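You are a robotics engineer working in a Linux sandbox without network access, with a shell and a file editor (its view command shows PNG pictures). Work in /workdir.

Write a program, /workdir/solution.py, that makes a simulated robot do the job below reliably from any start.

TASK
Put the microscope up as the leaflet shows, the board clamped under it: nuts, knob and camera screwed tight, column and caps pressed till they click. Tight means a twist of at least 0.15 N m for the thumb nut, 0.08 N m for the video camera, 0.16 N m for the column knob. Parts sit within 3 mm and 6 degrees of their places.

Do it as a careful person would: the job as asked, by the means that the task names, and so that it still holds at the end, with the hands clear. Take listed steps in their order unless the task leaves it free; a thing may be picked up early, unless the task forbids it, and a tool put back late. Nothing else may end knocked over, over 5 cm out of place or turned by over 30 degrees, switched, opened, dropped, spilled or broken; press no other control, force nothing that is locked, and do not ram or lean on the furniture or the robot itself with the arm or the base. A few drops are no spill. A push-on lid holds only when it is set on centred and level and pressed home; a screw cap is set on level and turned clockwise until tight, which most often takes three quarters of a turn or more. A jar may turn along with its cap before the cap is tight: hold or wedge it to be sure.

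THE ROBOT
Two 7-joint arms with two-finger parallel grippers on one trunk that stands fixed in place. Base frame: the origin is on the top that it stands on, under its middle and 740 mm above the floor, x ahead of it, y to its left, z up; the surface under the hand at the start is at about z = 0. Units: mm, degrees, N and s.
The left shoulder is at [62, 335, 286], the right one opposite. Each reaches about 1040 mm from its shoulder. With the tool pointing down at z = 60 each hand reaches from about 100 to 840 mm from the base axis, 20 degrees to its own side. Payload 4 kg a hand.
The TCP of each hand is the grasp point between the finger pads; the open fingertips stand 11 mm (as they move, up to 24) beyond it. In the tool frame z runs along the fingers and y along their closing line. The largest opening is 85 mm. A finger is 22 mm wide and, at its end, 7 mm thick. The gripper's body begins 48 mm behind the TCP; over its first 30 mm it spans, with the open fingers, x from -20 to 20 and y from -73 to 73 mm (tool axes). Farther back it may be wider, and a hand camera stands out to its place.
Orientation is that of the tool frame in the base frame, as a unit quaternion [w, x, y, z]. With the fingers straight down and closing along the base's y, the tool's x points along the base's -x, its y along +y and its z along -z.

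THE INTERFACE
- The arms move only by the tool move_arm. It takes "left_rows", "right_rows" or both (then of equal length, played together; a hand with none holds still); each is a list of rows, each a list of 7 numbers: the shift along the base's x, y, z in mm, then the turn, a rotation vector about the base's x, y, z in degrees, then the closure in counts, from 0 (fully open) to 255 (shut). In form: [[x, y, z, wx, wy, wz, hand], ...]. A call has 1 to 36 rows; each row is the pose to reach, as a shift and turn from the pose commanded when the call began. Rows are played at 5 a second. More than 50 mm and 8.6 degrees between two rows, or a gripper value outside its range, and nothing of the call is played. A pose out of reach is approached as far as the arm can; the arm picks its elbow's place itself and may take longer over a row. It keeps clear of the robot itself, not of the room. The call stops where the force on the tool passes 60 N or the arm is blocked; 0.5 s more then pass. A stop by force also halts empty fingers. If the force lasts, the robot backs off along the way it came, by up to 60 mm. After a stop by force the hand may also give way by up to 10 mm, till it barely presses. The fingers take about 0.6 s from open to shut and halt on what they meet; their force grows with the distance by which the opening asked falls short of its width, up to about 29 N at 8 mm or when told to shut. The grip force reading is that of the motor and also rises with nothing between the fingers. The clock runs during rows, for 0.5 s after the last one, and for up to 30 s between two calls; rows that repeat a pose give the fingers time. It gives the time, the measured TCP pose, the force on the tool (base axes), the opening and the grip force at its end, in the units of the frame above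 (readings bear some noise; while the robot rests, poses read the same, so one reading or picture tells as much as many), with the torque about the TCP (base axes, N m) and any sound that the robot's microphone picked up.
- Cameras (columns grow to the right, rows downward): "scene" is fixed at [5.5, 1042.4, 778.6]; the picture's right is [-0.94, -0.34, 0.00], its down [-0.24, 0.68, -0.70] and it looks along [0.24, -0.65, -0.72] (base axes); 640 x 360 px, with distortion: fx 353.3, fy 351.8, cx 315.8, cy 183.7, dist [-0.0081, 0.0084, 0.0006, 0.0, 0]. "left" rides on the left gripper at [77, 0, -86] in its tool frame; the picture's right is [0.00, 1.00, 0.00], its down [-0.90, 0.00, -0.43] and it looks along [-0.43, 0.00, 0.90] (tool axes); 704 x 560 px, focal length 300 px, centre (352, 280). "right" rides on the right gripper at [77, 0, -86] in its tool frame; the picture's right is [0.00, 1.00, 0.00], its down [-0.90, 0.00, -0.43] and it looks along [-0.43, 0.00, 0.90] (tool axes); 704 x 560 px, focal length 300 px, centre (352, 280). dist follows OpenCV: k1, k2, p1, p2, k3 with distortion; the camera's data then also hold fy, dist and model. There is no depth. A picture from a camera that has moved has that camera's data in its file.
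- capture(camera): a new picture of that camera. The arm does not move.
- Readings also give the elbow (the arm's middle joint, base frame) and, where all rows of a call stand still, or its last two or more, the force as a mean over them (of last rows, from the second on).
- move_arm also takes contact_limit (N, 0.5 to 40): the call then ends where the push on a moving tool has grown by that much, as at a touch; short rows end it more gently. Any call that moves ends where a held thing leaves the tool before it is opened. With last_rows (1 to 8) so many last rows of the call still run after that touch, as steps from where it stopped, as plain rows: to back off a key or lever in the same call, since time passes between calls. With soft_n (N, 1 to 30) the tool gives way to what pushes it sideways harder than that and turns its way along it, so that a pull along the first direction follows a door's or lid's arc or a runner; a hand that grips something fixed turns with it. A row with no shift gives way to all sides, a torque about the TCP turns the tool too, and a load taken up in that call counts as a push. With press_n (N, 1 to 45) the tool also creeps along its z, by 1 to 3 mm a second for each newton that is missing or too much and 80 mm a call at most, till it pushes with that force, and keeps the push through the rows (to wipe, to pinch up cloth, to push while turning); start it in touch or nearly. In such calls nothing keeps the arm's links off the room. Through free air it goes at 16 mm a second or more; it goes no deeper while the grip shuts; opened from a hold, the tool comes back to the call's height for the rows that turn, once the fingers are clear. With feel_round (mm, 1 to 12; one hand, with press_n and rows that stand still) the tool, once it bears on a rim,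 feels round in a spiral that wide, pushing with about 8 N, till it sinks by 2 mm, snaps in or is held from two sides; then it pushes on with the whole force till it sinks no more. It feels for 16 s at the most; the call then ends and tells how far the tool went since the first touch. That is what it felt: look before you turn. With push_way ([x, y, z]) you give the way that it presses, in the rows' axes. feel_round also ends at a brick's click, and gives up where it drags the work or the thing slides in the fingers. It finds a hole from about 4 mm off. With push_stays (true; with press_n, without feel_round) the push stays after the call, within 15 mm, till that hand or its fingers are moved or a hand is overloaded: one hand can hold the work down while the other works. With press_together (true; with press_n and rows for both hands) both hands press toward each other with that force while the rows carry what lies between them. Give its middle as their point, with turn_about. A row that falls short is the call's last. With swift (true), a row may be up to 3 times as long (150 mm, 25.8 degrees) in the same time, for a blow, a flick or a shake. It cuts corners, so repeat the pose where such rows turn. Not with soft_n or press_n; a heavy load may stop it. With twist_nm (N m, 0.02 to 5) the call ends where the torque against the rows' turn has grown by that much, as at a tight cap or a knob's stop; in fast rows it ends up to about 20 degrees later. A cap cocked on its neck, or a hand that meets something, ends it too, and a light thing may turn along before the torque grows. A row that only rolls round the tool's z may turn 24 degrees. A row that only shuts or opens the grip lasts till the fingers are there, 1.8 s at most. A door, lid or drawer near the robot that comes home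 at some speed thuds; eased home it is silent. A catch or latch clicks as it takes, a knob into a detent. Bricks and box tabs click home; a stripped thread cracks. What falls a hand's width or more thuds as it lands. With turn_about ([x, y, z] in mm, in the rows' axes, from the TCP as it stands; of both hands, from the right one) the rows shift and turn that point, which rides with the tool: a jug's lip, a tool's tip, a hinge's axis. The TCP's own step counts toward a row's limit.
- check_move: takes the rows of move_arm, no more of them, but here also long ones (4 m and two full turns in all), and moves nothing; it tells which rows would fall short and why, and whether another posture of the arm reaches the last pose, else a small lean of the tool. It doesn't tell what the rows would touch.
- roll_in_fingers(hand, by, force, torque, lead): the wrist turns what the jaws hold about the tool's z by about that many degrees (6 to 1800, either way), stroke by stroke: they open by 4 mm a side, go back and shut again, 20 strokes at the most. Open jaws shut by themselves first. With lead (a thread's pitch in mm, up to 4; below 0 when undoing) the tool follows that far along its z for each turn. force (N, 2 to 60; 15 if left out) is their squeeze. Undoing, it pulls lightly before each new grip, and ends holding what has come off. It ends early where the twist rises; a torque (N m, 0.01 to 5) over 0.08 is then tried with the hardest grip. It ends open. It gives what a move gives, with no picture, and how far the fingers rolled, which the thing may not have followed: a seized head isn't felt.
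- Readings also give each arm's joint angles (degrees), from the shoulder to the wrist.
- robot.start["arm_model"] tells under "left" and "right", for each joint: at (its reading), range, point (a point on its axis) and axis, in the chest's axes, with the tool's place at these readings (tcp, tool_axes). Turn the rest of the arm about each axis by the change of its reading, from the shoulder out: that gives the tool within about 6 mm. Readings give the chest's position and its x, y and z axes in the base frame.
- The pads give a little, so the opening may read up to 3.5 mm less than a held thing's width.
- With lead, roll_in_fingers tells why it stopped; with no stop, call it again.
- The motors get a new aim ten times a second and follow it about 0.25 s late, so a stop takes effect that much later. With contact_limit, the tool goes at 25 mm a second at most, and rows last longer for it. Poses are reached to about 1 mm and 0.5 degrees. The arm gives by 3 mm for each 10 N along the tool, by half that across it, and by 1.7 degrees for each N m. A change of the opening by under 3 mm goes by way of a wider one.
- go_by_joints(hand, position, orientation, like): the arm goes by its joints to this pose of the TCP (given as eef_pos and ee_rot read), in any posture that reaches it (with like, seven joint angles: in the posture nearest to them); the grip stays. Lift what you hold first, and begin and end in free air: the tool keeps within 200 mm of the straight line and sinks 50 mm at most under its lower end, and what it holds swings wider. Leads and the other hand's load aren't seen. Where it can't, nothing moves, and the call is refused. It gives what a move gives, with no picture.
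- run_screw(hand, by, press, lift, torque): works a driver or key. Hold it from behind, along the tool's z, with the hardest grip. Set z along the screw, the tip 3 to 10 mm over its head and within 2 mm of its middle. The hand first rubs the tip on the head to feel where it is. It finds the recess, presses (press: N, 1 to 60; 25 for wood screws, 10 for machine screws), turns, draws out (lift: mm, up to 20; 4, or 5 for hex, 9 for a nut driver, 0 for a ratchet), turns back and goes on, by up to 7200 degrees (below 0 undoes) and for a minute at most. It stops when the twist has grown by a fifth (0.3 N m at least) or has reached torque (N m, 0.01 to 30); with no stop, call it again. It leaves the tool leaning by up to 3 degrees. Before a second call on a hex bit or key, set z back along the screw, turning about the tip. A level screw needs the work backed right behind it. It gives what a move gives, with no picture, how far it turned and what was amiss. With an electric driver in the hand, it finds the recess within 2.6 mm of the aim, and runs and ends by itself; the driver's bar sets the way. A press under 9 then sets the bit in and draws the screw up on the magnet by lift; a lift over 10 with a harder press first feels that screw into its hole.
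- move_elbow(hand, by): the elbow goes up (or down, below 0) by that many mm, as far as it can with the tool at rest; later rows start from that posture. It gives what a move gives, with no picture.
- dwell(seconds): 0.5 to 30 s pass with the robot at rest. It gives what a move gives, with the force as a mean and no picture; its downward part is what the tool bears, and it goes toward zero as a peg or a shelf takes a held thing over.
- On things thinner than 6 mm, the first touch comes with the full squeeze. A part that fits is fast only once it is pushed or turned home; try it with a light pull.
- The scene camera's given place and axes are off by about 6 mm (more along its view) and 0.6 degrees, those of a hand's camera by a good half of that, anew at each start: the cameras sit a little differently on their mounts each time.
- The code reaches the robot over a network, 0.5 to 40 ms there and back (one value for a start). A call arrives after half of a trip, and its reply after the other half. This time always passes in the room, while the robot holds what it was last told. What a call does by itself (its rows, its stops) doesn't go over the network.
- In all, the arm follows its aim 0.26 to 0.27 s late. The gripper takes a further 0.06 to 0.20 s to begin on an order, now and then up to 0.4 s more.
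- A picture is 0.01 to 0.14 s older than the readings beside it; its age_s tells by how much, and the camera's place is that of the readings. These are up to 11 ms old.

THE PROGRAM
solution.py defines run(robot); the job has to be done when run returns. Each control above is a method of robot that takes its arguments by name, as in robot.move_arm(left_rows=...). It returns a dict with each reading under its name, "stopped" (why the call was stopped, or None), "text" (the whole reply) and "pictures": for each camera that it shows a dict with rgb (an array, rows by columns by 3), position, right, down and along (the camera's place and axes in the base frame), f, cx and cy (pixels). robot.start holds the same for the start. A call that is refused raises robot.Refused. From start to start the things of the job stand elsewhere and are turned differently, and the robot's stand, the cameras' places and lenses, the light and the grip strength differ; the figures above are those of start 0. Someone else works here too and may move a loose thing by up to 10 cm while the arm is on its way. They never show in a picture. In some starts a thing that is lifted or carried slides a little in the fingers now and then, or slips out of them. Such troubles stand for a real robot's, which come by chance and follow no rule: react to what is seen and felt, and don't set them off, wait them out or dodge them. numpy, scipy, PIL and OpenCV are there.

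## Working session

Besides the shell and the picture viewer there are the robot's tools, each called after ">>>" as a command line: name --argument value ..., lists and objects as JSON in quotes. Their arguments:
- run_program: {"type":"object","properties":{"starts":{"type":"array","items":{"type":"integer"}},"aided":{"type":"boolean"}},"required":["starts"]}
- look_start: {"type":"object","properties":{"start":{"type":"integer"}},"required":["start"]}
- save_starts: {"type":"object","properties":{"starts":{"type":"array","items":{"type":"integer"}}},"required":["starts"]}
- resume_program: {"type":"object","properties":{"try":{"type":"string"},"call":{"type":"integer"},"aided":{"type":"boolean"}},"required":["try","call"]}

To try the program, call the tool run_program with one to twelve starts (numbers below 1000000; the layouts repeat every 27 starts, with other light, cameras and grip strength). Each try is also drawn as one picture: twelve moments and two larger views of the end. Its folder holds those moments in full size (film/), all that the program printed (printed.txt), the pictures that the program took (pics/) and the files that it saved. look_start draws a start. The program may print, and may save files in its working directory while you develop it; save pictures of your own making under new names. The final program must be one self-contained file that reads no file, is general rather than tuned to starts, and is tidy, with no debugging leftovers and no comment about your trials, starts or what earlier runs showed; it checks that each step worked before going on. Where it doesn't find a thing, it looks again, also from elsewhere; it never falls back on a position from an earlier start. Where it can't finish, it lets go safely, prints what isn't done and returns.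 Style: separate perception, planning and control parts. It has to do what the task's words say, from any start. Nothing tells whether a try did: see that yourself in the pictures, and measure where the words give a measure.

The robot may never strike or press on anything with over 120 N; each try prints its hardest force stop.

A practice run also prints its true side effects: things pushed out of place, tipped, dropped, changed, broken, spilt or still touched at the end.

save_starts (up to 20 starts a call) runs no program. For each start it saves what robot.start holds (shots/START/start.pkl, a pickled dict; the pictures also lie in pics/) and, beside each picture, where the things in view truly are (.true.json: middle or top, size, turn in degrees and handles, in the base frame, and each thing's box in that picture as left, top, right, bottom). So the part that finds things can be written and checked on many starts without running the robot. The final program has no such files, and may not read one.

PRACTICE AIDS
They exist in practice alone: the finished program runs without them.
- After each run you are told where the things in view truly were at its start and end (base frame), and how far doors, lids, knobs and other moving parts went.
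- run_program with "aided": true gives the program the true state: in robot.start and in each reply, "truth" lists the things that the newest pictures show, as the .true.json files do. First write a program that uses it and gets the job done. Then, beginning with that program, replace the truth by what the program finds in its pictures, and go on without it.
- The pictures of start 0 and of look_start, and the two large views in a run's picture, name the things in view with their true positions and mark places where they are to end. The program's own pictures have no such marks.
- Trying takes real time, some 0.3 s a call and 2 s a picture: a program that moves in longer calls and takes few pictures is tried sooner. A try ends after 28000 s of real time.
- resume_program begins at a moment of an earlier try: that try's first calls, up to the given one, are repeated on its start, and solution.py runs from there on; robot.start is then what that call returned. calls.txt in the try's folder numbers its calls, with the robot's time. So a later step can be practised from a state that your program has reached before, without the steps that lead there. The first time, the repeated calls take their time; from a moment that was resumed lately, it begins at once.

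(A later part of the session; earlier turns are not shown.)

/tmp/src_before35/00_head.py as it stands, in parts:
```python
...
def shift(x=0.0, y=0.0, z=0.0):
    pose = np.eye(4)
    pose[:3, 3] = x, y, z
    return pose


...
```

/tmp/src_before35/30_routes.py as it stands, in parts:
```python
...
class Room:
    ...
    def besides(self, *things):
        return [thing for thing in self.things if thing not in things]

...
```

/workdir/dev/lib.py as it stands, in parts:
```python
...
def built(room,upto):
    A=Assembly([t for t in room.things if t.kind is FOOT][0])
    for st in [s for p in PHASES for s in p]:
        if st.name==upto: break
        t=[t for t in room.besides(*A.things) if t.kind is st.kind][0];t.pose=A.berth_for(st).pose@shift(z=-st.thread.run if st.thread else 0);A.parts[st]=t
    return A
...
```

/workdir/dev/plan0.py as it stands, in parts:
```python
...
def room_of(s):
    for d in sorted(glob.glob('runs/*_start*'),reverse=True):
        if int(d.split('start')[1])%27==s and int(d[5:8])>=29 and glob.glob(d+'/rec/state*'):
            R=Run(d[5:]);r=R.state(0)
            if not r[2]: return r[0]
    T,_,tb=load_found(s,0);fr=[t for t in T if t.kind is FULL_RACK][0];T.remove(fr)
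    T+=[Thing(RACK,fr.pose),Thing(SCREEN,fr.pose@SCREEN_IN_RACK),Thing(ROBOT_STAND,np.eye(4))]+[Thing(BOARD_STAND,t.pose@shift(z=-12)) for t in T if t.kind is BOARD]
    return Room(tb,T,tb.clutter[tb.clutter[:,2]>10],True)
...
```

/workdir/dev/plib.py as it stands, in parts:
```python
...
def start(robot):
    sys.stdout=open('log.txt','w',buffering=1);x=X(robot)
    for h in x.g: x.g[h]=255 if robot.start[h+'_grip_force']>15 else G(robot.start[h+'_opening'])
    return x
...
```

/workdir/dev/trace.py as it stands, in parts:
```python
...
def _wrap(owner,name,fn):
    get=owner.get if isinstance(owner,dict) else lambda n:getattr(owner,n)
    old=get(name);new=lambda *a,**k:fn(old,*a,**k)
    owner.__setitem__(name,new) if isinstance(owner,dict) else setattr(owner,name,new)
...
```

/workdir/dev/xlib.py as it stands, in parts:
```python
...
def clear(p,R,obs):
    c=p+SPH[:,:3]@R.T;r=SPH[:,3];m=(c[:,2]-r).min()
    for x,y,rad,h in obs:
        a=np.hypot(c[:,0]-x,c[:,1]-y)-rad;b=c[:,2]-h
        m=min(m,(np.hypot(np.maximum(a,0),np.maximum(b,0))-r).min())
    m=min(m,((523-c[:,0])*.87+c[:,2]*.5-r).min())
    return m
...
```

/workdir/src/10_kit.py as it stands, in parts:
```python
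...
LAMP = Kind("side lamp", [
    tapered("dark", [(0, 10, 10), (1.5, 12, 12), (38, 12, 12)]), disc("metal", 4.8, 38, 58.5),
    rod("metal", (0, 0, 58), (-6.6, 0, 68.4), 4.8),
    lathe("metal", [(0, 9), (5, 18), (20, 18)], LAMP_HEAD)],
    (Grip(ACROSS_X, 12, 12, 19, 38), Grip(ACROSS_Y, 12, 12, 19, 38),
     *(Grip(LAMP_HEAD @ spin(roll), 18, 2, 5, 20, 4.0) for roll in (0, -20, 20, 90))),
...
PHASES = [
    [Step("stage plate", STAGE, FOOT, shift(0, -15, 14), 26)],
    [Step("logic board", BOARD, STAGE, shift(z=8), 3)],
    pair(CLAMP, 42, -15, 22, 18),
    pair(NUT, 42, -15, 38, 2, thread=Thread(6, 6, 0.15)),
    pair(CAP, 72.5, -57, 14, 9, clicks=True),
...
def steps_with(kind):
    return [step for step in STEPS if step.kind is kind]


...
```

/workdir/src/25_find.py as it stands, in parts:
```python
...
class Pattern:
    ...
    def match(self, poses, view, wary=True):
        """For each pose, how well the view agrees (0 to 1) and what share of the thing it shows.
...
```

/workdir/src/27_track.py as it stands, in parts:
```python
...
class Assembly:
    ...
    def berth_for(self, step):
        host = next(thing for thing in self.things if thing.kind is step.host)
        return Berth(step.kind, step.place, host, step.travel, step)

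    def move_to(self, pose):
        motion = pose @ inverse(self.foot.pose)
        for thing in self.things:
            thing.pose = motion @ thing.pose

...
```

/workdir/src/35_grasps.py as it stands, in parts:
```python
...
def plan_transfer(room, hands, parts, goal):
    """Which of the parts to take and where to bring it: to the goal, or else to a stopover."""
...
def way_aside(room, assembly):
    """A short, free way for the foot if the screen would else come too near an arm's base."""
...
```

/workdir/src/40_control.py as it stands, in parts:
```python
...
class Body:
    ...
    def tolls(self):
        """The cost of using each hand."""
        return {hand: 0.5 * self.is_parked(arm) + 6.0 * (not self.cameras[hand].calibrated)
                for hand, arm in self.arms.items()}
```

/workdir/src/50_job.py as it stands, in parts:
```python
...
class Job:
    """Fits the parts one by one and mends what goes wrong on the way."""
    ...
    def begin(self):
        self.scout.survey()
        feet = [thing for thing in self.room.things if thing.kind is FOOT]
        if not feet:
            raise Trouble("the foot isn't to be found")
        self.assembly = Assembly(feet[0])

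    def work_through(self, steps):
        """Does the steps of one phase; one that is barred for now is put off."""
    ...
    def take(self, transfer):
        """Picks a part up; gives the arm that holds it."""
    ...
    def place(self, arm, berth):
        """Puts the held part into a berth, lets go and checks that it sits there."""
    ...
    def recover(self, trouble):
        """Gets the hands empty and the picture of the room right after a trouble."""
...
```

```bash
cd /workdir && cat dev/trace.py && ls dev && cat dev/plan1.py && cat dev/lib.py
```

```text
import pickle,sys,time,os,copyreg,traceback,io
np.set_printoptions(precision=1,suppress=True,linewidth=200)
_NAMED={**{k:v for k,v in list(globals().items()) if isinstance(v,Kind)},**{'S_'+s.name:s for p in PHASES for s in p},**{c.__name__:c for c in (Thing,Room,Table,Camera,Assembly,Berth,Grasp,Stance)}}
_IDS={id(v):k for k,v in _NAMED.items()}
class _P(pickle.Pickler):
    def persistent_id(s,o): return ('view',o.number) if isinstance(o,View) else _IDS.get(id(o))
class _U(pickle.Unpickler):
    def persistent_load(s,k): return s.view(k[1]) if isinstance(k,tuple) else _NAMED[k]
def _dump(o,f):
    with open(f,'wb') as h: _P(h).dump(o)
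def _delta(a,b): d=inverse(a)@b;return np.r_[d[:3,3],turn_vector(d)]
def _wrap(owner,name,fn):
    get=owner.get if isinstance(owner,dict) else lambda n:getattr(owner,n)
    old=get(name);new=lambda *a,**k:fn(old,*a,**k)
    owner.__setitem__(name,new) if isinstance(owner,dict) else setattr(owner,name,new)
class _Robot:
    def __init__(s,r): s.r=r;s.start=r.start;s.Refused=r.Refused;s.n=0;s.t=0;s.truth=None
    def __getattr__(s,name):
        def f(**k):
            try: o=getattr(s.r,name)(**k)
            except s.Refused as e: print('  REFUSED',name,np.array(k.get('like',0)),e);raise
            s.n+=1
            if o.get('truth') and name=='capture': s.truth=o['truth']
            if name!='capture':
                h=k.get('hand') or ('left' if 'left_rows' in k else 'right');s.t=o['time_s'];rows=k.get(h+'_rows')
                print('   #%d %.0f %s'%(s.n,s.t,h[0]),(str(len(rows))+'x'+str(np.array(rows[-1])).replace('  ',' ').replace('  ',' ')) if rows else 'J',' '.join('%s=%s'%(a[:5],b) for a,b in k.items() if np.isscalar(b) and a!='hand'),'->',np.array(o[h+'_eef_pos']),'F',np.array(o[h+'_force']),'Tz %.2f op %.1f g%.0f q3 %.0f'%(o[h+'_torque'][2],o[h+'_opening'],o[h+'_grip_force'],o[h+'_joint angles'][2]),('TOUCH' if 'as much as was asked' in (o.get('stopped') or '') else 'TWIST' if 'torque grew' in (o.get('stopped') or '') else (o.get('stopped') or '')[:150].split('hand): ')[-1][:60]),repr(o['heard']) if o.get('heard') else '')
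            return o
        return f
def _install(R):
    os.makedirs('rec',exist_ok=True);G=globals();count=[0]
    def view_of(old,body,name,p):
        v=old(body,name,p);count[0]+=1;v.number=count[0]
        q=dict(p,rgb=cv2.imencode('.png',np.asarray(p['rgb']))[1])
        _dump((name,q,{h:(a.joints,a.pose,a.opening) for h,a in body.arms.items()},body.cameras[name],R.truth),'rec/v%d.pkl'%v.number);return v
    _wrap(Body,'view_of',view_of)
    def saved(name,idx):
        def f(old,*a):
            _dump(a,'rec/%s%d.pkl'%(name,a[idx].number));t=a[0].foot if name=='measure' else a[0];p=a[1] if name=='sits' else t.pose;r=old(*a)
            print('  ',name,'v%d'%a[idx].number,t.kind.name,r,'marks',' '.join('%.2f'%m for m in marks),'delta',_delta(p,t.pose));marks.clear();return r
        return f
    marks=[];tried=[]
    _wrap(G,'mark_in',lambda old,*a:(marks.append(old(*a)),marks[-1])[1])
    _wrap(G,'find_again',saved('again',1));_wrap(G,'find_held',saved('held',1));_wrap(G,'find_placed',saved('sits',2));_wrap(Assembly,'measure',saved('measure',1))
    def exact(old,A,b,v,s):
        r=old(A,b,v,s)
        if b.host and b.host is not A.foot: print('   exact',b.host.kind.name,_delta(b.pose,r))
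        return r
    _wrap(Assembly,'exact',exact)
    def lower(old,arm,*a,**kw):
        k=arm.part.kind.name;r=old(arm,*a,**kw);print('   lowered',k,'to %.1f'%r,'side',(arm.pose-a[0])[:2,3]);return r
    _wrap(G,'lower_into',lower)
    def plan(old,room,hands,parts,goal,*a):
        t=time.process_time();tr=old(room,hands,parts,goal,*a)
        if tr: print('  PLAN',goal.step.name,'' if tr.goal is goal else 'VIA '+str(tr.goal.pose[:3,3]),tr.hand,'cost %.1f w %.0f'%(tr.cost,tr.grasp.width),'z',(tr.grasp.tool[:3,2]*100).round(),'tip',carry(tr.grasp.tool,(0,0,fingertip(tr.grasp.width))),'from',tr.part.centre,'%.0fs'%(time.process_time()-t))
        return tr
    _wrap(G,'plan_transfer',plan)
    def advance(old,job,step):
        print('== %s call %d t %.0f cpu %.0f'%(step.name,R.n,R.t,time.process_time()))
        _dump((job.room,job.assembly,job.done,job.last_seen,job.body.cameras,{h:a.closure for h,a in job.body.arms.items()}),'rec/state%d.pkl'%R.n)
        tried.append(step)
        if step.name==STOP_AT or R.t>TMAX or time.process_time()>600 or tried.count(step)>7: raise SystemExit
        return old(job,step)
    _wrap(Job,'advance',advance)
    def fallen(old,kind,views,*a):
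        if not views: return []
        _dump((kind,views)+a,'rec/fallen%d.pkl'%views[-1].number);t=time.process_time();r=old(kind,views,*a);print('   fallen v%d x%d'%(views[-1].number,len(views)),*['%.2f %s %s;'%(m,t.centre.round(),(10*t.pose[2,:3]).round()) for t,m in r[:2]],'%.0fs'%(time.process_time()-t));marks.clear();return r
    _wrap(G,'find_fallen',fallen)
    if DROP:
        rng=np.random.default_rng(int(abs(R.start['left_eef_pos'][0])*10));dropped=set()
        def drop(arm):
            if arm.part and arm.part.kind not in dropped and rng.random()<DROP:
                dropped.add(arm.part.kind);print('  DROP',arm.part.kind.name,arm.part.centre)
                R.move_arm(**{arm.hand+'_rows':[[0]*6+[int(max(0,3*(85-arm.opening-10)))]]});arm.play([arm.pose]);arm.play([arm.pose]*2)
        _wrap(Arm,'follow',lambda old,arm,route:all(old(arm,[j]) and not drop(arm) for j in route))
    def seek(old,s,kind,near,*a):
        r=old(s,kind,near,*a);print('  SEEK',kind.name,near,'v%d'%count[0],r and (r.centre,r.pose[2,:3]));return r
    _wrap(Scout,'seek',seek)
    if RESUME:
        def begin(old,job):
            room,job.assembly,job.done,job.last_seen,job.body.cameras,cl=_U(open(RESUME,'rb')).load();vars(job.room).update(vars(room))
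            for t in job.room.things:
                if t.kind.reversible and t.pose[2,2]<-.9: t.pose=t.pose@shift(z=24)@spin(180,0)
            for h in cl: job.body.arms[h].closure=cl[h]
        _wrap(Job,'begin',begin)
_run=run
def run(robot):
    out=sys.stdout;sys.stdout=open('log.txt','w',buffering=1);R=_Robot(robot);_install(R)
    try: _run(R)
    except SystemExit: pass
    except Exception: traceback.print_exc(file=sys.stdout)
    print('END t %.0f cpu %.0f mb %d'%(R.t,time.process_time(),__import__('resource').getrusage(0).ru_maxrss/1024));sys.stdout=out;print(*[l[:40].strip() for l in open('log.txt').readlines()[-2:]])
cal0.pkl
cal0.py
col0.py
crops.py
det0.py
det1.py
dimfit.py
ed.py
fall0.py
found
ins.py
kin0.py
lib.py
measure.py
mkx
mont.py
overview.py
plan0.py
plan1.py
plib.py
prof.py
rec.py
rect.py
rt.py
screws.py
seg0.py
trace.py
wall0.py
wall1.py
x1.py
xlib.py
exec(open('/workdir/dev/plan0.py').read().split('def plan_all')[0])
for s in map(int,sys.argv[1:]):
    room=room_of(s);A=built(room,'logic board');w=way_aside(room,A);print('way',w) if w is not None else 0;A.move_to(shift(*(w if w is not None else [0]))@A.foot.pose);A=built(room,'right side lamp');line=[];T0=time.process_time()
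    P=Thing(SCREEN,A.berth_for(step_named('screen')).pose).points
    line.append('base %.0f other %.0f'%(min(length((P-S)[:,:2]).min() for S in SHOULDER.values()),cKDTree(room.points([t for t in room.things if t.kind.grips or t.kind is FOOT])).query(P)[0].min()))
    goals=[A.berth_for(st) for st in PHASES[-1][:2]];no=0
    for n in range(9):
        if not goals or no>1: break
        tr=plan_transfer(room,{'left':0,'right':0},[t for t in room.besides(*A.things) if t.kind is LAMP],goals[0])
        if not tr: line.append('NONE');no+=1;goals.reverse();continue
        put=Approach(Obstacles(room,tr.hand,without=[tr.part]),tr.goal).best_stance(tr.grasp,is_flipped(tr.take.joints))
        ang=angle_between(unit((tr.goal.pose@tr.grasp.tool)[:3,:3]@(-77,0,86)),-Z)
        line.append('%.0f'%tr.cost+'h'*(tr.grasp.width>15)+('!' if tr.goal.step else 'S' if tr.goal.host else 't')+'(%.0f)'%ang);tr.part.pose=tr.goal.pose
        if tr.goal.step: A.parts[tr.goal.step]=tr.part;goals.pop(0)
    print(s,'%.0fs'%(time.process_time()-T0),' '.join(line),flush=True)
import glob,pickle,time,sys,os,json
for _f in sorted(glob.glob('/workdir/src/[0-9]*.py')): exec(compile(open(_f).read(),_f,'exec'))
np.set_printoptions(precision=2,suppress=True,linewidth=170)
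def tile(ims,cols):
    H=max(i.shape[0] for i in ims);W=max(i.shape[1] for i in ims)
    ims=[np.pad(i,((0,H-i.shape[0]),(0,W-i.shape[1]),(0,0))) for i in ims]
    while len(ims)%cols: ims.append(ims[0]*0)
    return np.vstack([np.hstack(ims[i:i+cols]) for i in range(0,len(ims),cols)])
class FakeArm:
    def __init__(s,h,t): s.hand=h;s.joints,s.pose,s.opening=t
def recfile(s): return sorted(glob.glob(f'/workdir/runs/*_start{s}/rec.pkl'))[-1]
def load_rec(s,tags=('start','survey','end')):
    cams={n:Camera() for n in('scene',*HANDS)};views=[]
    for n,p,tag,st in pickle.load(open(recfile(s),'rb')):
        if tag not in tags: continue
        p=dict(p,rgb=cv2.imdecode(p['rgb'],1));arms={h:FakeArm(h,t) for h,t in st.items()}
        v=view_without_robot(p,cams[n],arms.values(),arms.get(n));v.name=n;v.tag=tag
        if cams[n].table_colour is None: cams[n].table_colour=table_colour_in([v])
        v.find_table();views.append(v)
    return views,cams
def masked(v,f=.4):
    im=v.rgb[:,:,::-1].copy();im[v.table,1]=200;im[v.free==0]//=2
    return cv2.resize(im,None,fx=f,fy=f,interpolation=cv2.INTER_AREA)
def save(im,n='a'): cv2.imwrite(f'/workdir/view/{n}.png',im)
KN={'microscope foot':FOOT,'small screen':FULL_RACK,**{k.name:k for k in LAID_OUT}}
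def true_things(s):
    out={}
    for f in glob.glob(f'/workdir/shots/{s%27}/pics/*.true.json'):
        d=json.load(open(f))
        for t in (d['things'] if 'things' in d else d['truth']):
            if t['name'] in KN: out[t['name'],tuple(t['centre'])]=t
    return [truth_thing(t) for t in out.values()]
def truth_thing(t):
    k=KN[t['name']];c=(SCREEN if k is FULL_RACK else k).corners;m=(c.min(0)+c.max(0))/2
    return Thing(k,shift(*t['centre'][:2],k.found_at)@spin(t['yaw'])@shift(-m[0],-m[1]))
def draw(v,things,im=None,col=(0,255,0)):
    im=v.rgb[:,:,::-1].copy() if im is None else im
    for t in things:
        for q in v.project(outline([t],v,(),2)[0]): im[int(q[1]+.5),int(q[0]+.5)]=col
    return im
def crop(v,t,size=200,things=None,label='',r=None):
    c=v.project(t.centre);r=r or max(20,1.5*t.kind.radius*300/max(50,carry(inverse(v.pose),t.centre)[2]));k=size/2/r
    M=np.array([[k,0,size/2-k*c[0]],[0,k,size/2-k*c[1]]]);im=cv2.warpAffine(v.rgb[:,:,::-1].copy(),M,(size,size),flags=cv2.INTER_CUBIC)
    im=(255*(im/255.)**.7).astype(np.uint8)
    for u in ([t] if things is None else things):
        for q in v.project(outline([u],v,(),(3+3*(size>=500))/k)[0])@M[:,:2].T+M[:,2]: cv2.circle(im,(int(q[0]+.5),int(q[1]+.5)),int(size>=500),(255,0,255),-1)
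    cv2.putText(im,label,(2,12),0,.4,(0,255,255),1);return im
def load_found(s,views=True):
    T,E,tb,cl=pickle.load(open(f'/workdir/dev/found/{s}.pkl','rb'));table=Table.__new__(Table);vars(table).update(tb);V=None;table.clutter=cl
    if views:
        V,c=load_rec(s);V=[v for v in V if v.name!='scene']
        for h in HANDS: c[h].error=E[h];c[h].calibrated=True
        for v in V: v.apply_calibration()
    return [Thing(KN[n],p) for n,p in T],V,table
def plan_view(T,tb,cl,k=.3):
    im=np.zeros((int(1300*k),int(2400*k),3),np.uint8);f=lambda P:(np.clip((1000-P[:,0])*k,0,im.shape[0]-1).astype(int),np.clip((1300-P[:,1])*k,0,im.shape[1]-1).astype(int))
    im[f(cl)]=np.c_[cl[:,2]*0+90,np.clip(cl[:,2]*3,0,255),np.clip(cl[:,2]*3-255,0,255)];im=cv2.dilate(im,np.ones((3,3)))
    for t in T: im[f(t.points)]=255
    c=np.array([[tb.low[0],tb.low[1]],[tb.low[0],tb.high[1]],[tb.high[0],tb.high[1]],[tb.high[0],tb.low[1]]])@tb.axes.T
    cv2.polylines(im,[np.array(f(c)[::-1]).T.astype(np.int32)],True,(0,0,255));return im
exec(open('/workdir/dev/trace.py').read().split('def _wrap')[0]);np.set_printoptions(precision=2)
class Run:
    def __init__(s,name): s.d=glob.glob(f'/workdir/runs/{name}')[0]+'/rec/';s.cache={}
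    def load(s,f):
        u=_U(open(s.d+f+'.pkl','rb'));u.view=s.view;return u.load()
    def view(s,n,cam=None):
        name,p,st,c,truth=s.load(f'v{n}');arms={h:FakeArm(h,t) for h,t in st.items()}
        v=view_without_robot(dict(p,rgb=cv2.imdecode(p['rgb'],1)),cam[name] if cam else c,arms.values(),arms.get(name))
        if v.camera.table_colour is None: v.camera.table_colour=table_colour_in([v])
        v.find_table();v.truth=truth;v.name=name;v.number=n;v.arm=arms.get(name);return v
    def states(s): return sorted(int(f.split('state')[-1][:-4]) for f in glob.glob(s.d+'state*'))
    def state(s,k): r=s.load('state%d'%s.states()[k]);vars(r[0]).setdefault('mishaps',[]);return r
def rect(v,T,x0,x1,y0,y1,s,g=5):
    xs,ys=np.meshgrid(np.arange(x0,x1,1/s),np.arange(y1,y0,-1/s));u=v.project(carry(T,np.c_[xs.ravel(),ys.ravel(),0*xs.ravel()])).reshape(*xs.shape,2).astype(np.float32)
    im=cv2.remap(v.rgb[:,:,::-1].copy(),u,None,cv2.INTER_CUBIC)
    for a in range(-(-x0//g)*g,x1,g):
        for b in range(-(-y0//g)*g,y1,g): cv2.circle(im,(int((a-x0)*s),int((y1-b)*s)),1 if a and b else 2,(0,255,0),-1)
        if a%(2*g)==0: cv2.putText(im,str(a),(int((a-x0)*s)-8,10),0,.35,(0,0,255))
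    return im
def step_named(n): return [s for p in PHASES for s in p if s.name==n][0]
def numbers(R,n): return sorted(int(f.split('/'+n)[-1][:-4]) for f in glob.glob(R.d+n+'[0-9]*'))
def built(room,upto):
    A=Assembly([t for t in room.things if t.kind is FOOT][0])
    for st in [s for p in PHASES for s in p]:
        if st.name==upto: break
        t=[t for t in room.besides(*A.things) if t.kind is st.kind][0];t.pose=A.berth_for(st).pose@shift(z=-st.thread.run if st.thread else 0);A.parts[st]=t
    return A
def parts_of_mark(t,v,sc):
    P=Pattern(t,v.eye,150,sc);c=v.colours_at(v.project(carry(t.pose,P.spots)));ok=has_colour(c,P.bounds);m,s=P.match(t.pose,v,False)
    return 'mark %.2f share %.2f colours %.2f n %d'%(m,s,ok.mean(),len(ok)),{k:(int((P.bounds[:,0,0]==k).sum()),round(float(ok[P.bounds[:,0,0]==k].mean()),2),np.median(c[P.bounds[:,0,0]==k],0).round(2).tolist()) for k in set(P.bounds[:,0,0].tolist())}
def case(r,f):
    a=Run(r).load(f)
    if f[0]=='a': return a[0],a[1],a[3]
    if f[0]=='s': a[0].pose=a[1];return a[0],a[2],a[3]
    return a[0],a[1],()
```

```bash
cd /workdir && cat dev/x1.py | head -60; cat dev/plan0.py; cat src/27_track.py; for f in tr sm lg ctx; do echo "--$f"; cat $f; done
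```

```text
def run(robot):
    for c in ('scene','left','right'):
        o=robot.capture(camera=c);print([(t['name'],t['centre'],t.get('tilt')) for t in o['truth']])
exec(open('/workdir/dev/lib.py').read())
def room_of(s):
    for d in sorted(glob.glob('runs/*_start*'),reverse=True):
        if int(d.split('start')[1])%27==s and int(d[5:8])>=29 and glob.glob(d+'/rec/state*'):
            R=Run(d[5:]);r=R.state(0)
            if not r[2]: return r[0]
    T,_,tb=load_found(s,0);fr=[t for t in T if t.kind is FULL_RACK][0];T.remove(fr)
    T+=[Thing(RACK,fr.pose),Thing(SCREEN,fr.pose@SCREEN_IN_RACK),Thing(ROBOT_STAND,np.eye(4))]+[Thing(BOARD_STAND,t.pose@shift(z=-12)) for t in T if t.kind is BOARD]
    return Room(tb,T,tb.clutter[tb.clutter[:,2]>10],True)
def plan_all(s,room,verbose):
    foot=[t for t in room.things if t.kind is FOOT][0];hosts={FOOT:foot};done=[];line=[];T0=time.process_time()
    for ph in PHASES:
        goals=[Berth(st.kind,st.place,hosts[st.host],st.travel,st) for st in ph]
        for n in range(8):
            if not goals: break
            t0=time.process_time();parts=[t for t in room.things if t.kind in [g.kind for g in goals] and t not in done]
            tr=next(filter(None,(plan_transfer(room,{'left':0,'right':0},[t for t in parts if t.kind is g.kind],g) for g in goals)),None);dt=time.process_time()-t0
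            if not tr:
                line.append(f'{goals[0].step.name} NONE {dt:.0f}s');part=[t for t in parts if t.kind is goals[0].kind][0];goal=goals[0]
            else:
                part=tr.part;goal=tr.goal;put=Approach(Obstacles(room,tr.hand,without=[part]),tr.goal).best_stance(tr.grasp,is_flipped(tr.take.joints))
                a=part.pose@tr.take.likeness@tr.grasp.tool;b=tr.goal.pose@put.likeness@tr.grasp.tool
                txt='%s %s %.1f=%.1f+%.1f+%.1f w%.0f tilt %.0f/%.0f'%(goal.step.name if goal.step else part.kind.name+' VIA '+(goal.host.kind.name if goal.host else ''),tr.hand[0],tr.cost,tr.grasp.cost,tr.take.cost,put.cost,tr.grasp.width,np.degrees(np.arcsin(a[2,0])),np.degrees(np.arcsin(b[2,0])))+(' str %d'%put.stroke if goal.thread else '')+' %.1fs'%dt
                ob=Obstacles(room,tr.hand);f=is_flipped(tr.take.joints);J=lambda t:posture(tr.hand,t,f);P=carry(inverse(tr.grasp.tool),part.kind.skin[0]);load=np.insert(P[thinned(P,12.0)],3,8.0,axis=1)
                r1=Router(ob,PARKED[0],J(a@shift(z=-STAND_OFF)),tr.take.opening).route();ob=Obstacles(room,tr.hand,without=[part])
                r2=Router(ob,J(shift(z=tr.source.travel+HOVER)@a),J(shift(z=goal.travel+HOVER)@b),tr.grasp.width,load).route()
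                part.pose=goal.pose;r3=Router(Obstacles(room,tr.hand),J(b@shift(z=-STAND_OFF)),PARKED[0],put.opening).route()
                if None in [r and 1 for r in (r1,r2,r3)]: line.append('NOROUTE %s %s'%([r is not None for r in (r1,r2,r3)],txt))
                if verbose: print(txt,'tip',carry(tr.grasp.tool,(0,0,fingertip(tr.grasp.width))).round(1),'op',tr.take.opening,put.opening)
                if tr.cost>10 or not goal.step or dt>15 or (goal.thread and put.stroke<100): line.append(txt if part.kind is not LAMP else 'L%.0f'%tr.cost+'h'*(tr.grasp.width>15)+'v'*(not goal.step))
            part.pose=goal.pose
            if goal.step:
                if goal.thread: part.pose=part.pose@shift(z=-goal.thread.run)
                goals.remove(goal);done.append(part);hosts[part.kind]=part
    print(s,'%.0fs'%(time.process_time()-T0),' | '.join(line),flush=True)
if __name__=='__main__':
    for s in map(int,sys.argv[1:]): plan_all(s,room_of(s),len(sys.argv)==2)


IN_FINGERS = np.array([0.35, 0.3, 3.0, 1.0, 6.0, 1.0])
PLAY = np.array([1.0, 1.0, 0.15, 0.3, 0.3, 1.5])
ASKEW = np.array([1.0, 1.0, 1.0, 2.0, 2.0, 5.0])
IN_SOCKET = np.array([0.1, 0.1, 0.1, 2.0, 3.0, 4.0])
CHANCE, RECOGNISED = 0.18, 0.3     # marks of agreement between a thing and a picture


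def likest(kind, pose, model):
    """Of the poses that look the same, the one that is nearest to a model."""
    angle, share = heading(model[:3, 0] @ pose[:3, :3]), 360 / kind.symmetry
    return pose @ spin(angle if kind.symmetry == ROUND else share * round(angle / share))


def rolled_level(thing):
    """The thing; if it is round, turned about its axis so that its grip lies level."""
    roll = heading(thing.pose[2]) if thing.kind.symmetry == ROUND else 0.0
    return Thing(thing.kind, thing.pose @ spin(roll))


def mark_in(things, view, screens):
    """How well one view agrees with some things, of which it may show little."""
    marks, shares = np.transpose([
        Pattern(thing, view.eye, 150, [other for other in (*things, *screens) if other is not thing])
        .match(thing.pose, view, wary=False) for thing in things])
    weights = shares * [thing.kind.radius for thing in things] + 1e-6
    return float(np.average(marks, weights=weights) * min(1.0, shares.sum() / 0.2))


def adopt_best(thing, trials, view, screens, enough=RECOGNISED):
    """Gives a thing the pose of the best trial if that is good enough; the first is favoured."""
    marks = np.array([mark_in([trial], view, screens) for trial in trials])
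    marks[1:] *= 0.88
    if marks.max() < enough:
        return False
    thing.pose = likest(thing.kind, trials[marks.argmax()].pose, thing.pose)
    return True


def find_placed(part, pose, view, screens):
    """Measures a part that has been let go at about a pose. False if the view doesn't show it."""
    pivot = pose @ shift(z=7)
    sagged = pivot @ turn(np.clip(np.cross(Z, part.kind.centre), -3, 3)) @ shift(z=-7)
    trials = [Thing(part.kind, start) for start in (pose, sagged, pose, part.pose)]
    for trial in trials[:2]:
        fit([trial], [view], IN_SOCKET, (10, 5, 3, 2), pivot, screens)
    for trial in trials[2:]:
        fit([trial], [view], ASKEW, (6, 3, 2), screens=screens)
    trials[:2] = [max(trials[:2], key=lambda trial: mark_in([trial], view, screens))]
    return adopt_best(part, trials, view, screens, (CHANCE + RECOGNISED) / 2)


def find_again(thing, view, table, others):
    """Measures a loose thing from close by, though it may have been moved. False if it is gone."""
    kind, level = thing.kind, thing.pose[2, 2] > 0.9999
    if kind is LAMP and is_upright(thing.pose):
        return find_placed(thing, thing.pose, view, others)
    trials = [Thing(kind, turned_about(thing.centre, angle * Z) @ thing.pose)
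              for angle in ((0, 180) if kind.symmetry == 1 else (0,))]
    rests = [shift(*-thing.pose[:2, 3]) @ thing.pose] + kind.found_lying * kind.usual_rests
    trials += [found for found, mark in Finder([view], table).find(kind, 1, others, rests)
               if mark > CONVINCING and length(found.centre - thing.centre) < 140]
    for trial in trials:
        if kind is SCREEN and gap(trial.pose, thing.pose)[1] > 90:
            trial.pose = trial.pose @ spin(180)     # from above its two faces can't be told apart
        fit([trial], [view], ON_TABLE, (10, 5), screens=others)
        fit([trial], [view], ON_TABLE if level else LEANING, (3, 2), screens=others)
    return adopt_best(thing, trials, view, others)


def find_held(thing, view, tool, opening):
    """Measures how a thing sits in the fingers, in which it may have sunk or swung."""
    frame = tool @ shift(z=fingertip(opening) - 7)
    frame = frame @ spin(heading(frame[2, [2, 0]]), 1)
    slides = np.array([frame @ shift(z=-drop) @ spin(swing, 1)
                       for drop in np.arange(0, 25, 1.0) for swing in np.arange(-60, 61, 2.0)])
    poses = slides @ inverse(frame) @ thing.pose
    merits = Pattern(thing, view.eye, 100).match(poses, view, wary=False)
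    best = np.argsort(-merits[0] * np.sqrt(merits[1]))[:3]
    trials = [Thing(thing.kind, pose) for pose in (thing.pose, *poses[best])]
    for trial in trials:
        fit([trial], [view], IN_FINGERS, (6, 4, 2, 2), frame)
    return adopt_best(thing, trials, view, ())


def ledges(things, near):
    """The heights, roughly, of the level faces round a place on which something could come to lie."""
    faces = [thing.points[thing.kind.skin[1] @ thing.pose[2, :3] > 0.9]
             for thing in things if thing.kind is not ROBOT_STAND]
    points = np.concatenate(faces)
    points = points[length((points - near)[:, :2]) < 220]
    heights, counts = np.unique(np.round(points[thinned(points, 8.0), 2] / 14), return_counts=True)
    return sorted({0.0, *14 * heights[counts > 8]})


def laid_flat(thing, others):
    """A copy of a thing that rests squarely on what is under it."""
    kind = thing.kind
    rest = min((alike for rest in kind.rests for alike in rest @ kind.likenesses),
               key=lambda rest: angle_between(rest[2, :3], thing.pose[2, :3]))
    up = thing.pose[:3, :3] @ rest[2, :3]
    flat = Thing(kind, turned_about(thing.centre, unit(np.cross(up, Z)) * angle_between(up, Z)) @ thing.pose)
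    bottom = flat.pose[2, 3] - rest[2, 3]
    heights = flat.heights_under(np.concatenate([other.points for other in others]), -2.0)
    return Thing(kind, shift(z=heights[heights < bottom + 9].max(initial=0.0) - bottom) @ flat.pose)


def misfit(thing, others):
    """How far a thing is sunk into the table or into others, or else how far it floats from them."""
    points = thing.points
    depths = [solid.depth_of(carry(inverse(other.pose), points)).max()
              for other in others for solid in other.kind.solids]
    return abs(max(-points[:, 2].min(), *depths))


def find_fallen(kind, views, room, near, guesses, within=np.inf):
    """Things of a kind with their agreements, however and on whatever they lie; the best first."""
    if not views:
        return []
    others, finder = room.things, Finder(views, room.table, anywhere=True)
    rests = [shift(z=height) @ rest for rest in kind.rests for height in ledges(others, near)]
    twins = [other for other in others if other.kind is kind]
    finder.keep_to(near, within + kind.radius)
    things = finder.candidates(kind, 10, twins, rests + kind.usual_rests)
    found = []
    for thing in things + [Thing(kind, pose) for pose in guesses]:
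        fit([thing], views, ANYHOW, (10, 6, 4, 2), screens=others)
        flat = laid_flat(thing, others)
        fit([flat], views, ON_TABLE, (4, 2), screens=others)
        for trial, trust in ((flat, 1.0), (thing, 0.9)):
            if not any(overlap(trial, other, filled=other in twins) for other in others):
                own = best_views(trial, views, 4)
                mark = trust * np.mean([mark_in([trial], view, others) for view in own])
                mark *= np.interp(misfit(trial, others), (1, 5), (1, 0.7))
                extent = np.mean([len(outline([trial], view, others)[0]) for view in own])
                found.append(((mark - CHANCE) * extent, rolled_level(trial), mark))
    return [(thing, mark) for _, thing, mark in sorted(found, key=lambda entry: -entry[0])
            if mark > CHANCE and length(thing.centre - near) < within]


class Assembly:
    """The foot and the parts that have been fitted to it."""

    def __init__(self, foot):
        self.foot, self.parts = foot, {}

    @property
    def things(self):
        return [self.foot, *self.parts.values()]

    def berth_for(self, step):
        host = next(thing for thing in self.things if thing.kind is step.host)
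        return Berth(step.kind, step.place, host, step.travel, step)

    def move_to(self, pose):
        motion = pose @ inverse(self.foot.pose)
        for thing in self.things:
            thing.pose = motion @ thing.pose

    def measure(self, view, room):
        """Brings the pose of the whole up to date. False if the view doesn't show it."""
        others = [thing for thing in room.things if thing not in self.things]
        found = Finder([view], room.table).find(FOOT, 1, [])
        last, trials = self.foot.pose, []
        for pose in [last] + [foot.pose for foot, _ in found[:2] if max(gap(foot.pose, last)) > 4]:
            self.move_to(pose)
            fit(self.things, [view], ON_TABLE, (8, 4, 2), screens=others)
            mark = mark_in(self.things, view, others)
            trials.append((0.8 * mark if trials else mark, self.foot.pose))
        mark, pose = max(trials, key=lambda trial: trial[0])
        self.move_to(pose if mark > RECOGNISED else last)
        return mark > RECOGNISED

    def exact(self, berth, view, screens):
        """A berth's pose as a view shows it, with the play of its host."""
        if not berth.host or berth.host is self.foot:
            return berth.pose
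        family = [berth.host] + [part for step, part in self.parts.items()
                                 if step.host is berth.host.kind and step.kind is SPACER]
        copies = [replace(thing) for thing in family]
        fit(copies, [view], PLAY, (6, 3, 2), shift(z=berth.travel) @ berth.pose,
            [thing for thing in screens if thing not in family])
        return copies[0].pose @ berth.place


def is_at(part, pose):
    """Whether a part sits at a pose, as nearly as its play lets it."""
    kind, pose = part.kind, likest(part.kind, pose, part.pose)
    off = (part.centre - carry(pose, kind.centre)) / (kind.wobble, kind.wobble, 1)
    return length(off) < 2.4 and gap(part.pose, pose)[1] < 5 * kind.wobble
--tr
#!/bin/bash
# troubles of a batch
for d in /workdir/runs/$1_start${2:-*}; do echo "${d##*_}: $(grep -v -E "^ |^==|: done|^Not done|^END|^The micro" $d/log.txt | uniq -c | sed 's/^ *1 //; s/^ *//' | cut -c1-90 | tr '\n' '|')"; done
--sm
#!/bin/bash
# sm run [from-step-regex]
grep -v "^   #" /workdir/runs/$1*/log.txt | awk -v p="${2:-.}" '$0~p{f=1} f' | sed 's/  */ /g; s/\[ /[/g; s/ \]/]/g; s/\. / /g; s/\.\]/]/g; s/-0 /0 /g' | cut -c1-150
--lg
#!/bin/bash
# lg run from to
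awk -v a=$2 -v b=$3 '/^   #/{n=substr($1,2)+0} n>=a&&n<=b' /workdir/runs/$1*/log.txt | sed 's/  */ /g; s/\[ /[/g; s/ \]/]/g; s/\. / /g; s/\.\]/]/g; s/-0 /0 /g' | cut -c1-${4:-190}
--ctx
#!/bin/bash
# ctx run regex before after [width]
grep -m${6:-1} -B$3 -A$4 "$2" /workdir/runs/$1/log.txt | sed 's/  */ /g; s/\[ /[/g; s/ \]/]/g; s/\. / /g; s/\.\]/]/g; s/-0 /0 /g' | cut -c1-${5:-150}
```

```bash
cd /workdir && cat > dev/x2.py <<'EOF'
def _run(robot):
    G=globals();rng=np.random.default_rng(int(abs(robot.start['left_eef_pos'][0])*10));job=Job(robot);job.begin()
    lamps=steps_with(LAMP)[:1];job.work_through(lamps)
    def lower(old,arm,seat,*a,**kw):
        o=rng.normal(0,2.0,2);print('  OFFSET',o);return old(arm,shift(*o)@seat,*a,**kw)
    _wrap(G,'lower_into',lower)
    step=lamps[0]
    for n in range(14):
        part=job.assembly.parts.pop(step);job.done.clear();goal=job.assembly.berth_for(step);print('== round',n)
        try:
            tr=plan_transfer(job.room,job.body.tolls(),[part],goal);job.place(job.take(tr),tr.goal)
        except Trouble as t:
            print('TROUBLE',t);job.recover(t)
        if step not in job.assembly.parts: job.work_through(lamps)
EOF
dev/mkx dev/x2.py
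cat > dev/plan2.py <<'EOF'
exec(open('/workdir/dev/plan0.py').read().split('def plan_all')[0])
for s in map(int,sys.argv[1:]):
  for order in (1,-1):
    room=room_of(s);A=built(room,'logic board');w=way_aside(room,A);A.move_to(shift(*(w if w is not None else [0]))@A.foot.pose);A=built(room,'right side lamp');line=[];T0=time.process_time()
    goals=[A.berth_for(st) for st in PHASES[-1][:2]][::order];no=0
    for n in range(9):
        if not goals or no>1: break
        tr=plan_transfer(room,{'left':0,'right':0},[t for t in room.besides(*A.things) if t.kind is LAMP],goals[0])
        if not tr: line.append('NONE');no+=1;goals.reverse();continue
        line.append('%.0f'%tr.cost+'h'*(tr.grasp.width>15)+('!' if tr.goal.step else 'RL'[int(tr.goal.place[0,3]<0)] if tr.goal.host else 't'));tr.part.pose=tr.goal.pose
        if tr.goal.step: A.parts[tr.goal.step]=tr.part;goals.pop(0)
    print(s,order,'%.0fs'%(time.process_time()-T0),' '.join(line),flush=True)
EOF
(OMP_NUM_THREADS=1 nohup python dev/plan2.py 13 $(seq 0 12) $(seq 14 26) > /tmp/plan2.txt 2>&1 &)
```

```text
(no output)
```

>>> run_program --starts '[297,227,319]'

```text
start 297: the program ran to its end; ended at 877 s after 647 calls; force stops 0; side effects: none; picture: runs/036_start297/film.png
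truly, at the start (base frame, mm): microscope foot middle [308.0, 325.0, 20.0], turned -88.0 degrees; stage plate middle [462.0, 434.0, 6.0], turned -79.0 degrees; logic board middle [310.0, 616.0, 15.0], turned -103.0 degrees; board clamp middle [106.0, 454.0, 5.0], turned 111.0 degrees; column spacer middle [365.0, 513.0, 12.0], turned -51.0 degrees; board clamp middle [243.0, 482.0, 5.0], turned -58.0 degrees; column spacer middle [152.0, 667.0, 12.0], turned 135.0 degrees; ring light middle [285.0, 141.0, 12.0], turned 22.0 degrees; lens arm middle [154.0, -110.0, 15.0], turned -70.0 degrees; zoom lens middle [178.0, 191.0, 38.0], turned -157.0 degrees; screen bracket middle [406.0, 66.0, 10.0], turned -96.0 degrees; small screen middle [472.0, -19.0, 55.0], turned -90.0 degrees; side lamp middle [246.0, 0.0, 8.0], turned 6.0 degrees; side lamp middle [548.0, 32.0, 8.0], turned 25.0 degrees; thumb nut middle [236.0, 783.0, 7.0], turned -12.0 degrees; dimmer cap middle [153.0, 279.0, 8.0], turned 154.0 degrees
truly, at the end (base frame, mm): microscope foot middle [309.0, 325.0, 20.0], turned -88.0 degrees; stage plate middle [462.0, 434.0, 6.0], turned -79.0 degrees; logic board middle [310.0, 616.0, 15.0], turned -103.0 degrees; board clamp middle [106.0, 454.0, 5.0], turned 111.0 degrees; column spacer middle [365.0, 513.0, 12.0], turned -51.0 degrees; board clamp middle [243.0, 482.0, 5.0], turned -58.0 degrees; column spacer middle [152.0, 667.0, 12.0], turned 135.0 degrees; ring light middle [285.0, 141.0, 12.0], turned 22.0 degrees; lens arm middle [154.0, -110.0, 15.0], turned -70.0 degrees; zoom lens middle [178.0, 191.0, 38.0], turned -157.0 degrees; screen bracket middle [406.0, 66.0, 10.0], turned -96.0 degrees; small screen middle [472.0, -19.0, 55.0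], turned -90.0 degrees; side lamp middle [297.0, 255.0, 51.0], turned -88.0 degrees; side lamp middle [548.0, 32.0, 8.0], turned 25.0 degrees; thumb nut middle [236.0, 783.0, 7.0], turned -12.0 degrees; dimmer cap middle [153.0, 279.0, 8.0], turned 154.0 degrees
sits v74 side lamp True marks 0.56 0. END t 877 cpu 67 mb 295

start 227: the program ran to its end; ended at 923 s after 725 calls; force stops 0; side effects: none; picture: runs/036_start227/film.png
truly, at the start (base frame, mm): microscope foot middle [285.0, -80.0, 20.0], turned -90.0 degrees; stage plate middle [360.0, 405.0, 6.0], turned -89.0 degrees; logic board middle [348.0, 295.0, 15.0], turned -92.0 degrees; board clamp middle [475.0, -133.0, 5.0], turned 89.0 degrees; column spacer middle [535.0, 230.0, 12.0], turned -44.0 degrees; board clamp middle [398.0, 2.0, 5.0], turned -167.0 degrees; column spacer middle [453.0, -15.0, 12.0], turned 74.0 degrees; ring light middle [54.0, -151.0, 12.0], turned -140.0 degrees; lens arm middle [205.0, -395.0, 15.0], turned 98.0 degrees; zoom lens middle [249.0, -492.0, 38.0], turned 171.0 degrees; screen bracket middle [390.0, -334.0, 10.0], turned -88.0 degrees; small screen middle [474.0, -408.0, 55.0], turned -89.0 degrees; side lamp middle [402.0, -140.0, 8.0], turned 69.0 degrees; side lamp middle [190.0, -228.0, 8.0], turned 87.0 degrees; thumb nut middle [319.0, 223.0, 7.0], turned 79.0 degrees; dimmer cap middle [157.0, -175.0, 8.0], turned 133.0 degrees
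truly, at the end (base frame, mm): microscope foot middle [285.0, -80.0, 20.0], turned -90.0 degrees; stage plate middle [360.0, 405.0, 6.0], turned -89.0 degrees; board clamp middle [475.0, -133.0, 5.0], turned 89.0 degrees; column spacer middle [535.0, 230.0, 12.0], turned -44.0 degrees; column spacer middle [453.0, -15.0, 12.0], turned 74.0 degrees; ring light middle [54.0, -151.0, 12.0], turned -140.0 degrees; lens arm middle [205.0, -395.0, 15.0], turned 98.0 degrees; zoom lens middle [249.0, -492.0, 38.0], turned 171.0 degrees; screen bracket middle [390.0, -334.0, 10.0], turned -88.0 degrees; small screen middle [474.0, -408.0, 55.0], turned -89.0 degrees; side lamp middle [402.0, -140.0, 8.0], turned 69.0 degrees; side lamp middle [270.0, -149.0, 51.0], turned -90.0 degrees; dimmer cap middle [157.0, -175.0, 8.0], turned 133.0 degrees; dimmer cap middle [417.0, -80.0, 8.0], turned 173.0 degrees; column middle [470.0, 160.0, 8.0], turned -2.0 degrees; video camera middle [322.0, -326.0, 20.0], turned -69.0 degrees
sits v71 side lamp True marks 0.63 0. END t 923 cpu 62 mb 288

start 319: the program ran to its end; ended at 1039 s after 773 calls; force stops 0; side effects: none; picture: runs/036_start319/film.png
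truly, at the start (base frame, mm): microscope foot middle [358.0, -146.0, 20.0], turned -88.0 degrees; stage plate middle [117.0, -24.0, 6.0], turned 91.0 degrees; logic board middle [193.0, 129.0, 15.0], turned -72.0 degrees; board clamp middle [246.0, -154.0, 5.0], turned -113.0 degrees; column spacer middle [519.0, 168.0, 12.0], turned 90.0 degrees; board clamp middle [313.0, 6.0, 5.0], turned -104.0 degrees; column spacer middle [278.0, 169.0, 12.0], turned 42.0 degrees; ring light middle [288.0, -362.0, 12.0], turned -25.0 degrees; lens arm middle [187.0, -552.0, 15.0], turned -101.0 degrees; zoom lens middle [314.0, -580.0, 38.0], turned 138.0 degrees; screen bracket middle [186.0, -218.0, 10.0], turned 75.0 degrees; small screen middle [477.0, -510.0, 55.0], turned -90.0 degrees; side lamp middle [492.0, -93.0, 8.0], turned 14.0 degrees; side lamp middle [663.0, -477.0, 9.0], turned -84.0 degrees; thumb nut middle [235.0, 226.0, 7.0], turned 18.0 degrees; dimmer cap middle [534.0, 97.0, 8.0], turned 141.0 degrees
truly, at the end (base frame, mm): microscope foot middle [358.0, -146.0, 20.0], turned -88.0 degrees; stage plate middle [117.0, -24.0, 6.0], turned 91.0 degrees; logic board middle [193.0, 129.0, 15.0], turned -72.0 degrees; board clamp middle [246.0, -154.0, 5.0], turned -113.0 degrees; column spacer middle [519.0, 168.0, 12.0], turned 90.0 degrees; board clamp middle [313.0, 6.0, 5.0], turned -104.0 degrees; column spacer middle [278.0, 169.0, 12.0], turned 42.0 degrees; ring light middle [288.0, -362.0, 12.0], turned -25.0 degrees; lens arm middle [187.0, -552.0, 15.0], turned -101.0 degrees; zoom lens middle [314.0, -580.0, 38.0], turned 138.0 degrees; screen bracket middle [186.0, -218.0, 10.0], turned 75.0 degrees; small screen middle [477.0,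 -510.0, 55.0], turned -90.0 degrees; side lamp middle [492.0, -93.0, 8.0], turned 14.0 degrees; side lamp middle [345.0, -216.0, 51.0], turned -88.0 degrees; thumb nut middle [235.0, 226.0, 7.0], turned 18.0 degrees; dimmer cap middle [534.0, 97.0, 8.0], turned 141.0 degrees
sits v66 side lamp True marks 0.63 0. END t 1039 cpu 55 mb 253
```

```bash
cd /workdir; cat /tmp/plan2.txt; for s in 297 227 319; do echo "-- $s"; python - <<EOF
import re
L=open('runs/036_start$s/log.txt').read().split('\n');on=False;out=[]
for l in L:
    if 'OFFSET' in l: on=True;o=l.split('OFFSET')[1].replace('  ',' ');n=0
    elif on and 'TOUCH' in l: n+=1
    elif on and 'lowered' in l: on=False;out.append('%s t%d h%s'%(o,n,l.split('to ')[1].split()[0]))
    elif 'TROUBLE' in l or re.match(r'^[a-z]',l): out.append(l)
print('|'.join(out))
EOF
done
```

```text
13 1 19s 18R 6! NONE NONE
13 -1 30s 22R 9h! 23ht 14R 6!
0 1 42s 22L 13L 6! 16L 5!
0 -1 27s 14L 5! 28R 15t 4!
1 1 7s 15R 6! 11t 7!
1 -1 6s 11t 7! 15R 6!
2 1 41s 23t 19L 8! 14L 4!
2 -1 16s 13t 9! NONE NONE
3 1 34s 22R 13L 7h! 16t 11!
3 -1 18s 15R 7! NONE NONE
4 1 9s 14t 9! 23ht 11!
4 -1 26s 17t 11L 4! 31ht 19R 11!
5 1 43s 21L 13! 13L 4!
5 -1 18s 6! NONE NONE
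6 1 25s 21L 9h! 10!
6 -1 11s 9! NONE NONE
7 1 10s 15L 7h! 11!
7 -1 30s 6! 34R 22hR 9h!
8 1 12s 15R 7! 7!
8 -1 8s 6! 15R 7!
9 1 39s 23R 12L 7h! 16t 12!
9 -1 28s 15t 10! NONE NONE
10 1 36s 22t 17L 7h! 13L 4!
10 -1 15s 13t 8! NONE NONE
11 1 35s 24t 19L 7h! 14t 10!
11 -1 21s 14t 10! NONE NONE
12 1 11s 17L 7h! 10t 6!
12 -1 30s 8! 31R 21hR 9h!
14 1 37s 22t 17L 9h! 11!
14 -1 29s 11! NONE NONE
15 1 21s 18R 10! 20L 10h!
15 -1 33s 20L 10h! 18R 10!
16 1 9s 15L 7h! 11t 6!
16 -1 33s 6! 33t 28R 13!
17 1 30s 21t 16L 7h! 14t 6!
17 -1 27s 12t 6! 30t 23R 10!
18 1 21s 19R 10! 21t 15L 6!
18 -1 28s 16L 6! 25t 18R 10!
19 1 39s 22R 12t 5! 18t 14L 4!
19 -1 19s 14R 5! NONE NONE
20 1 8s 18R 8! 11t 7!
20 -1 11s 7! 21t 17R 8!
21 1 27s 24t 19L 6! 15t 11!
21 -1 16s 14t 9! NONE NONE
22 1 11s 17L 6! 16t 7!
22 -1 18s 9! NONE NONE
23 1 20s 20L 10h! 11t 6!
23 -1 12s 7! NONE NONE
24 1 64s 34t 21L 12L 6! 24ht 13L 4!
-- 297
right side lamp: done| [ 1.2 -1.3] t1 h-0.7| [1.6 3.2] t5 h1.2| [2. 1.3] t3 h1.1| [ 2.1 -1. ] t7 h0.8| [-1.  1.1] t5 h1.3| [-4.2 2.7] t6 h0.8| [ 1.1 -4. ] t7 h0.6| [0.3 0.2] t1 h1.3| [-2.9 0.5] t5 h0.9| [ 3.9 -2.6] t7 h1.2| [-2.2 1.1] t3 h0.7| [-2.7 2.9] t6 h0.2| [ 0.6 -2. ] t1 h1.0| [ 1. -2.6] t1 h0.2
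-- 227
right side lamp: done| [1.4 1.1] t1 h0.8| [-0.1 -1.8] t5 h1.1| [ 0.2 -0. ] t6 h0.3| [1.6 1.6] t1 h1.1| [4.6 0.8] t7 h2.2| [-1. -3.9] t9 h1.3| [-2.1 3.7] t7 h1.7| [-1.8 -0.9] t9 h1.7| [ 2.3 -0.1] t6 h0.7| [-0.8 -1.7] t7 h0.2| [-1.4 -1.1] t4 h0.4| [0.4 2.2] t1 h1.1| [ 1.8 -2.9] t11 h1.4| [0.3 2.5] t4 h1.3
-- 319
right side lamp: done| [-0.4 0.3] t6 h0.6| [-0.8 -0.6] t3 h0.8|TROUBLE the fingers didn't get hold of the part|right side lamp: done| [-2.1 1.8] t4 h0.8| [-2.3 -0.2] t6 h0.7| [ 1.6 -4.4] t14 h20.2| [-1.2 -5. ] t13 h1.2| [ 0.1 -4.1] t7 h0.8| [-0.5 0.6] t2 h0.5| [-1.2 -0.9] t4 h1.4| [ 2.6 -2.1] t7 h0.9| [-1.2 -1.3] t5 h0.8| [-0.2 -0.1] t4 h0.5| [1.7 4.1] t7 h1.2| [3.7 2.6] t9 h0.9
```

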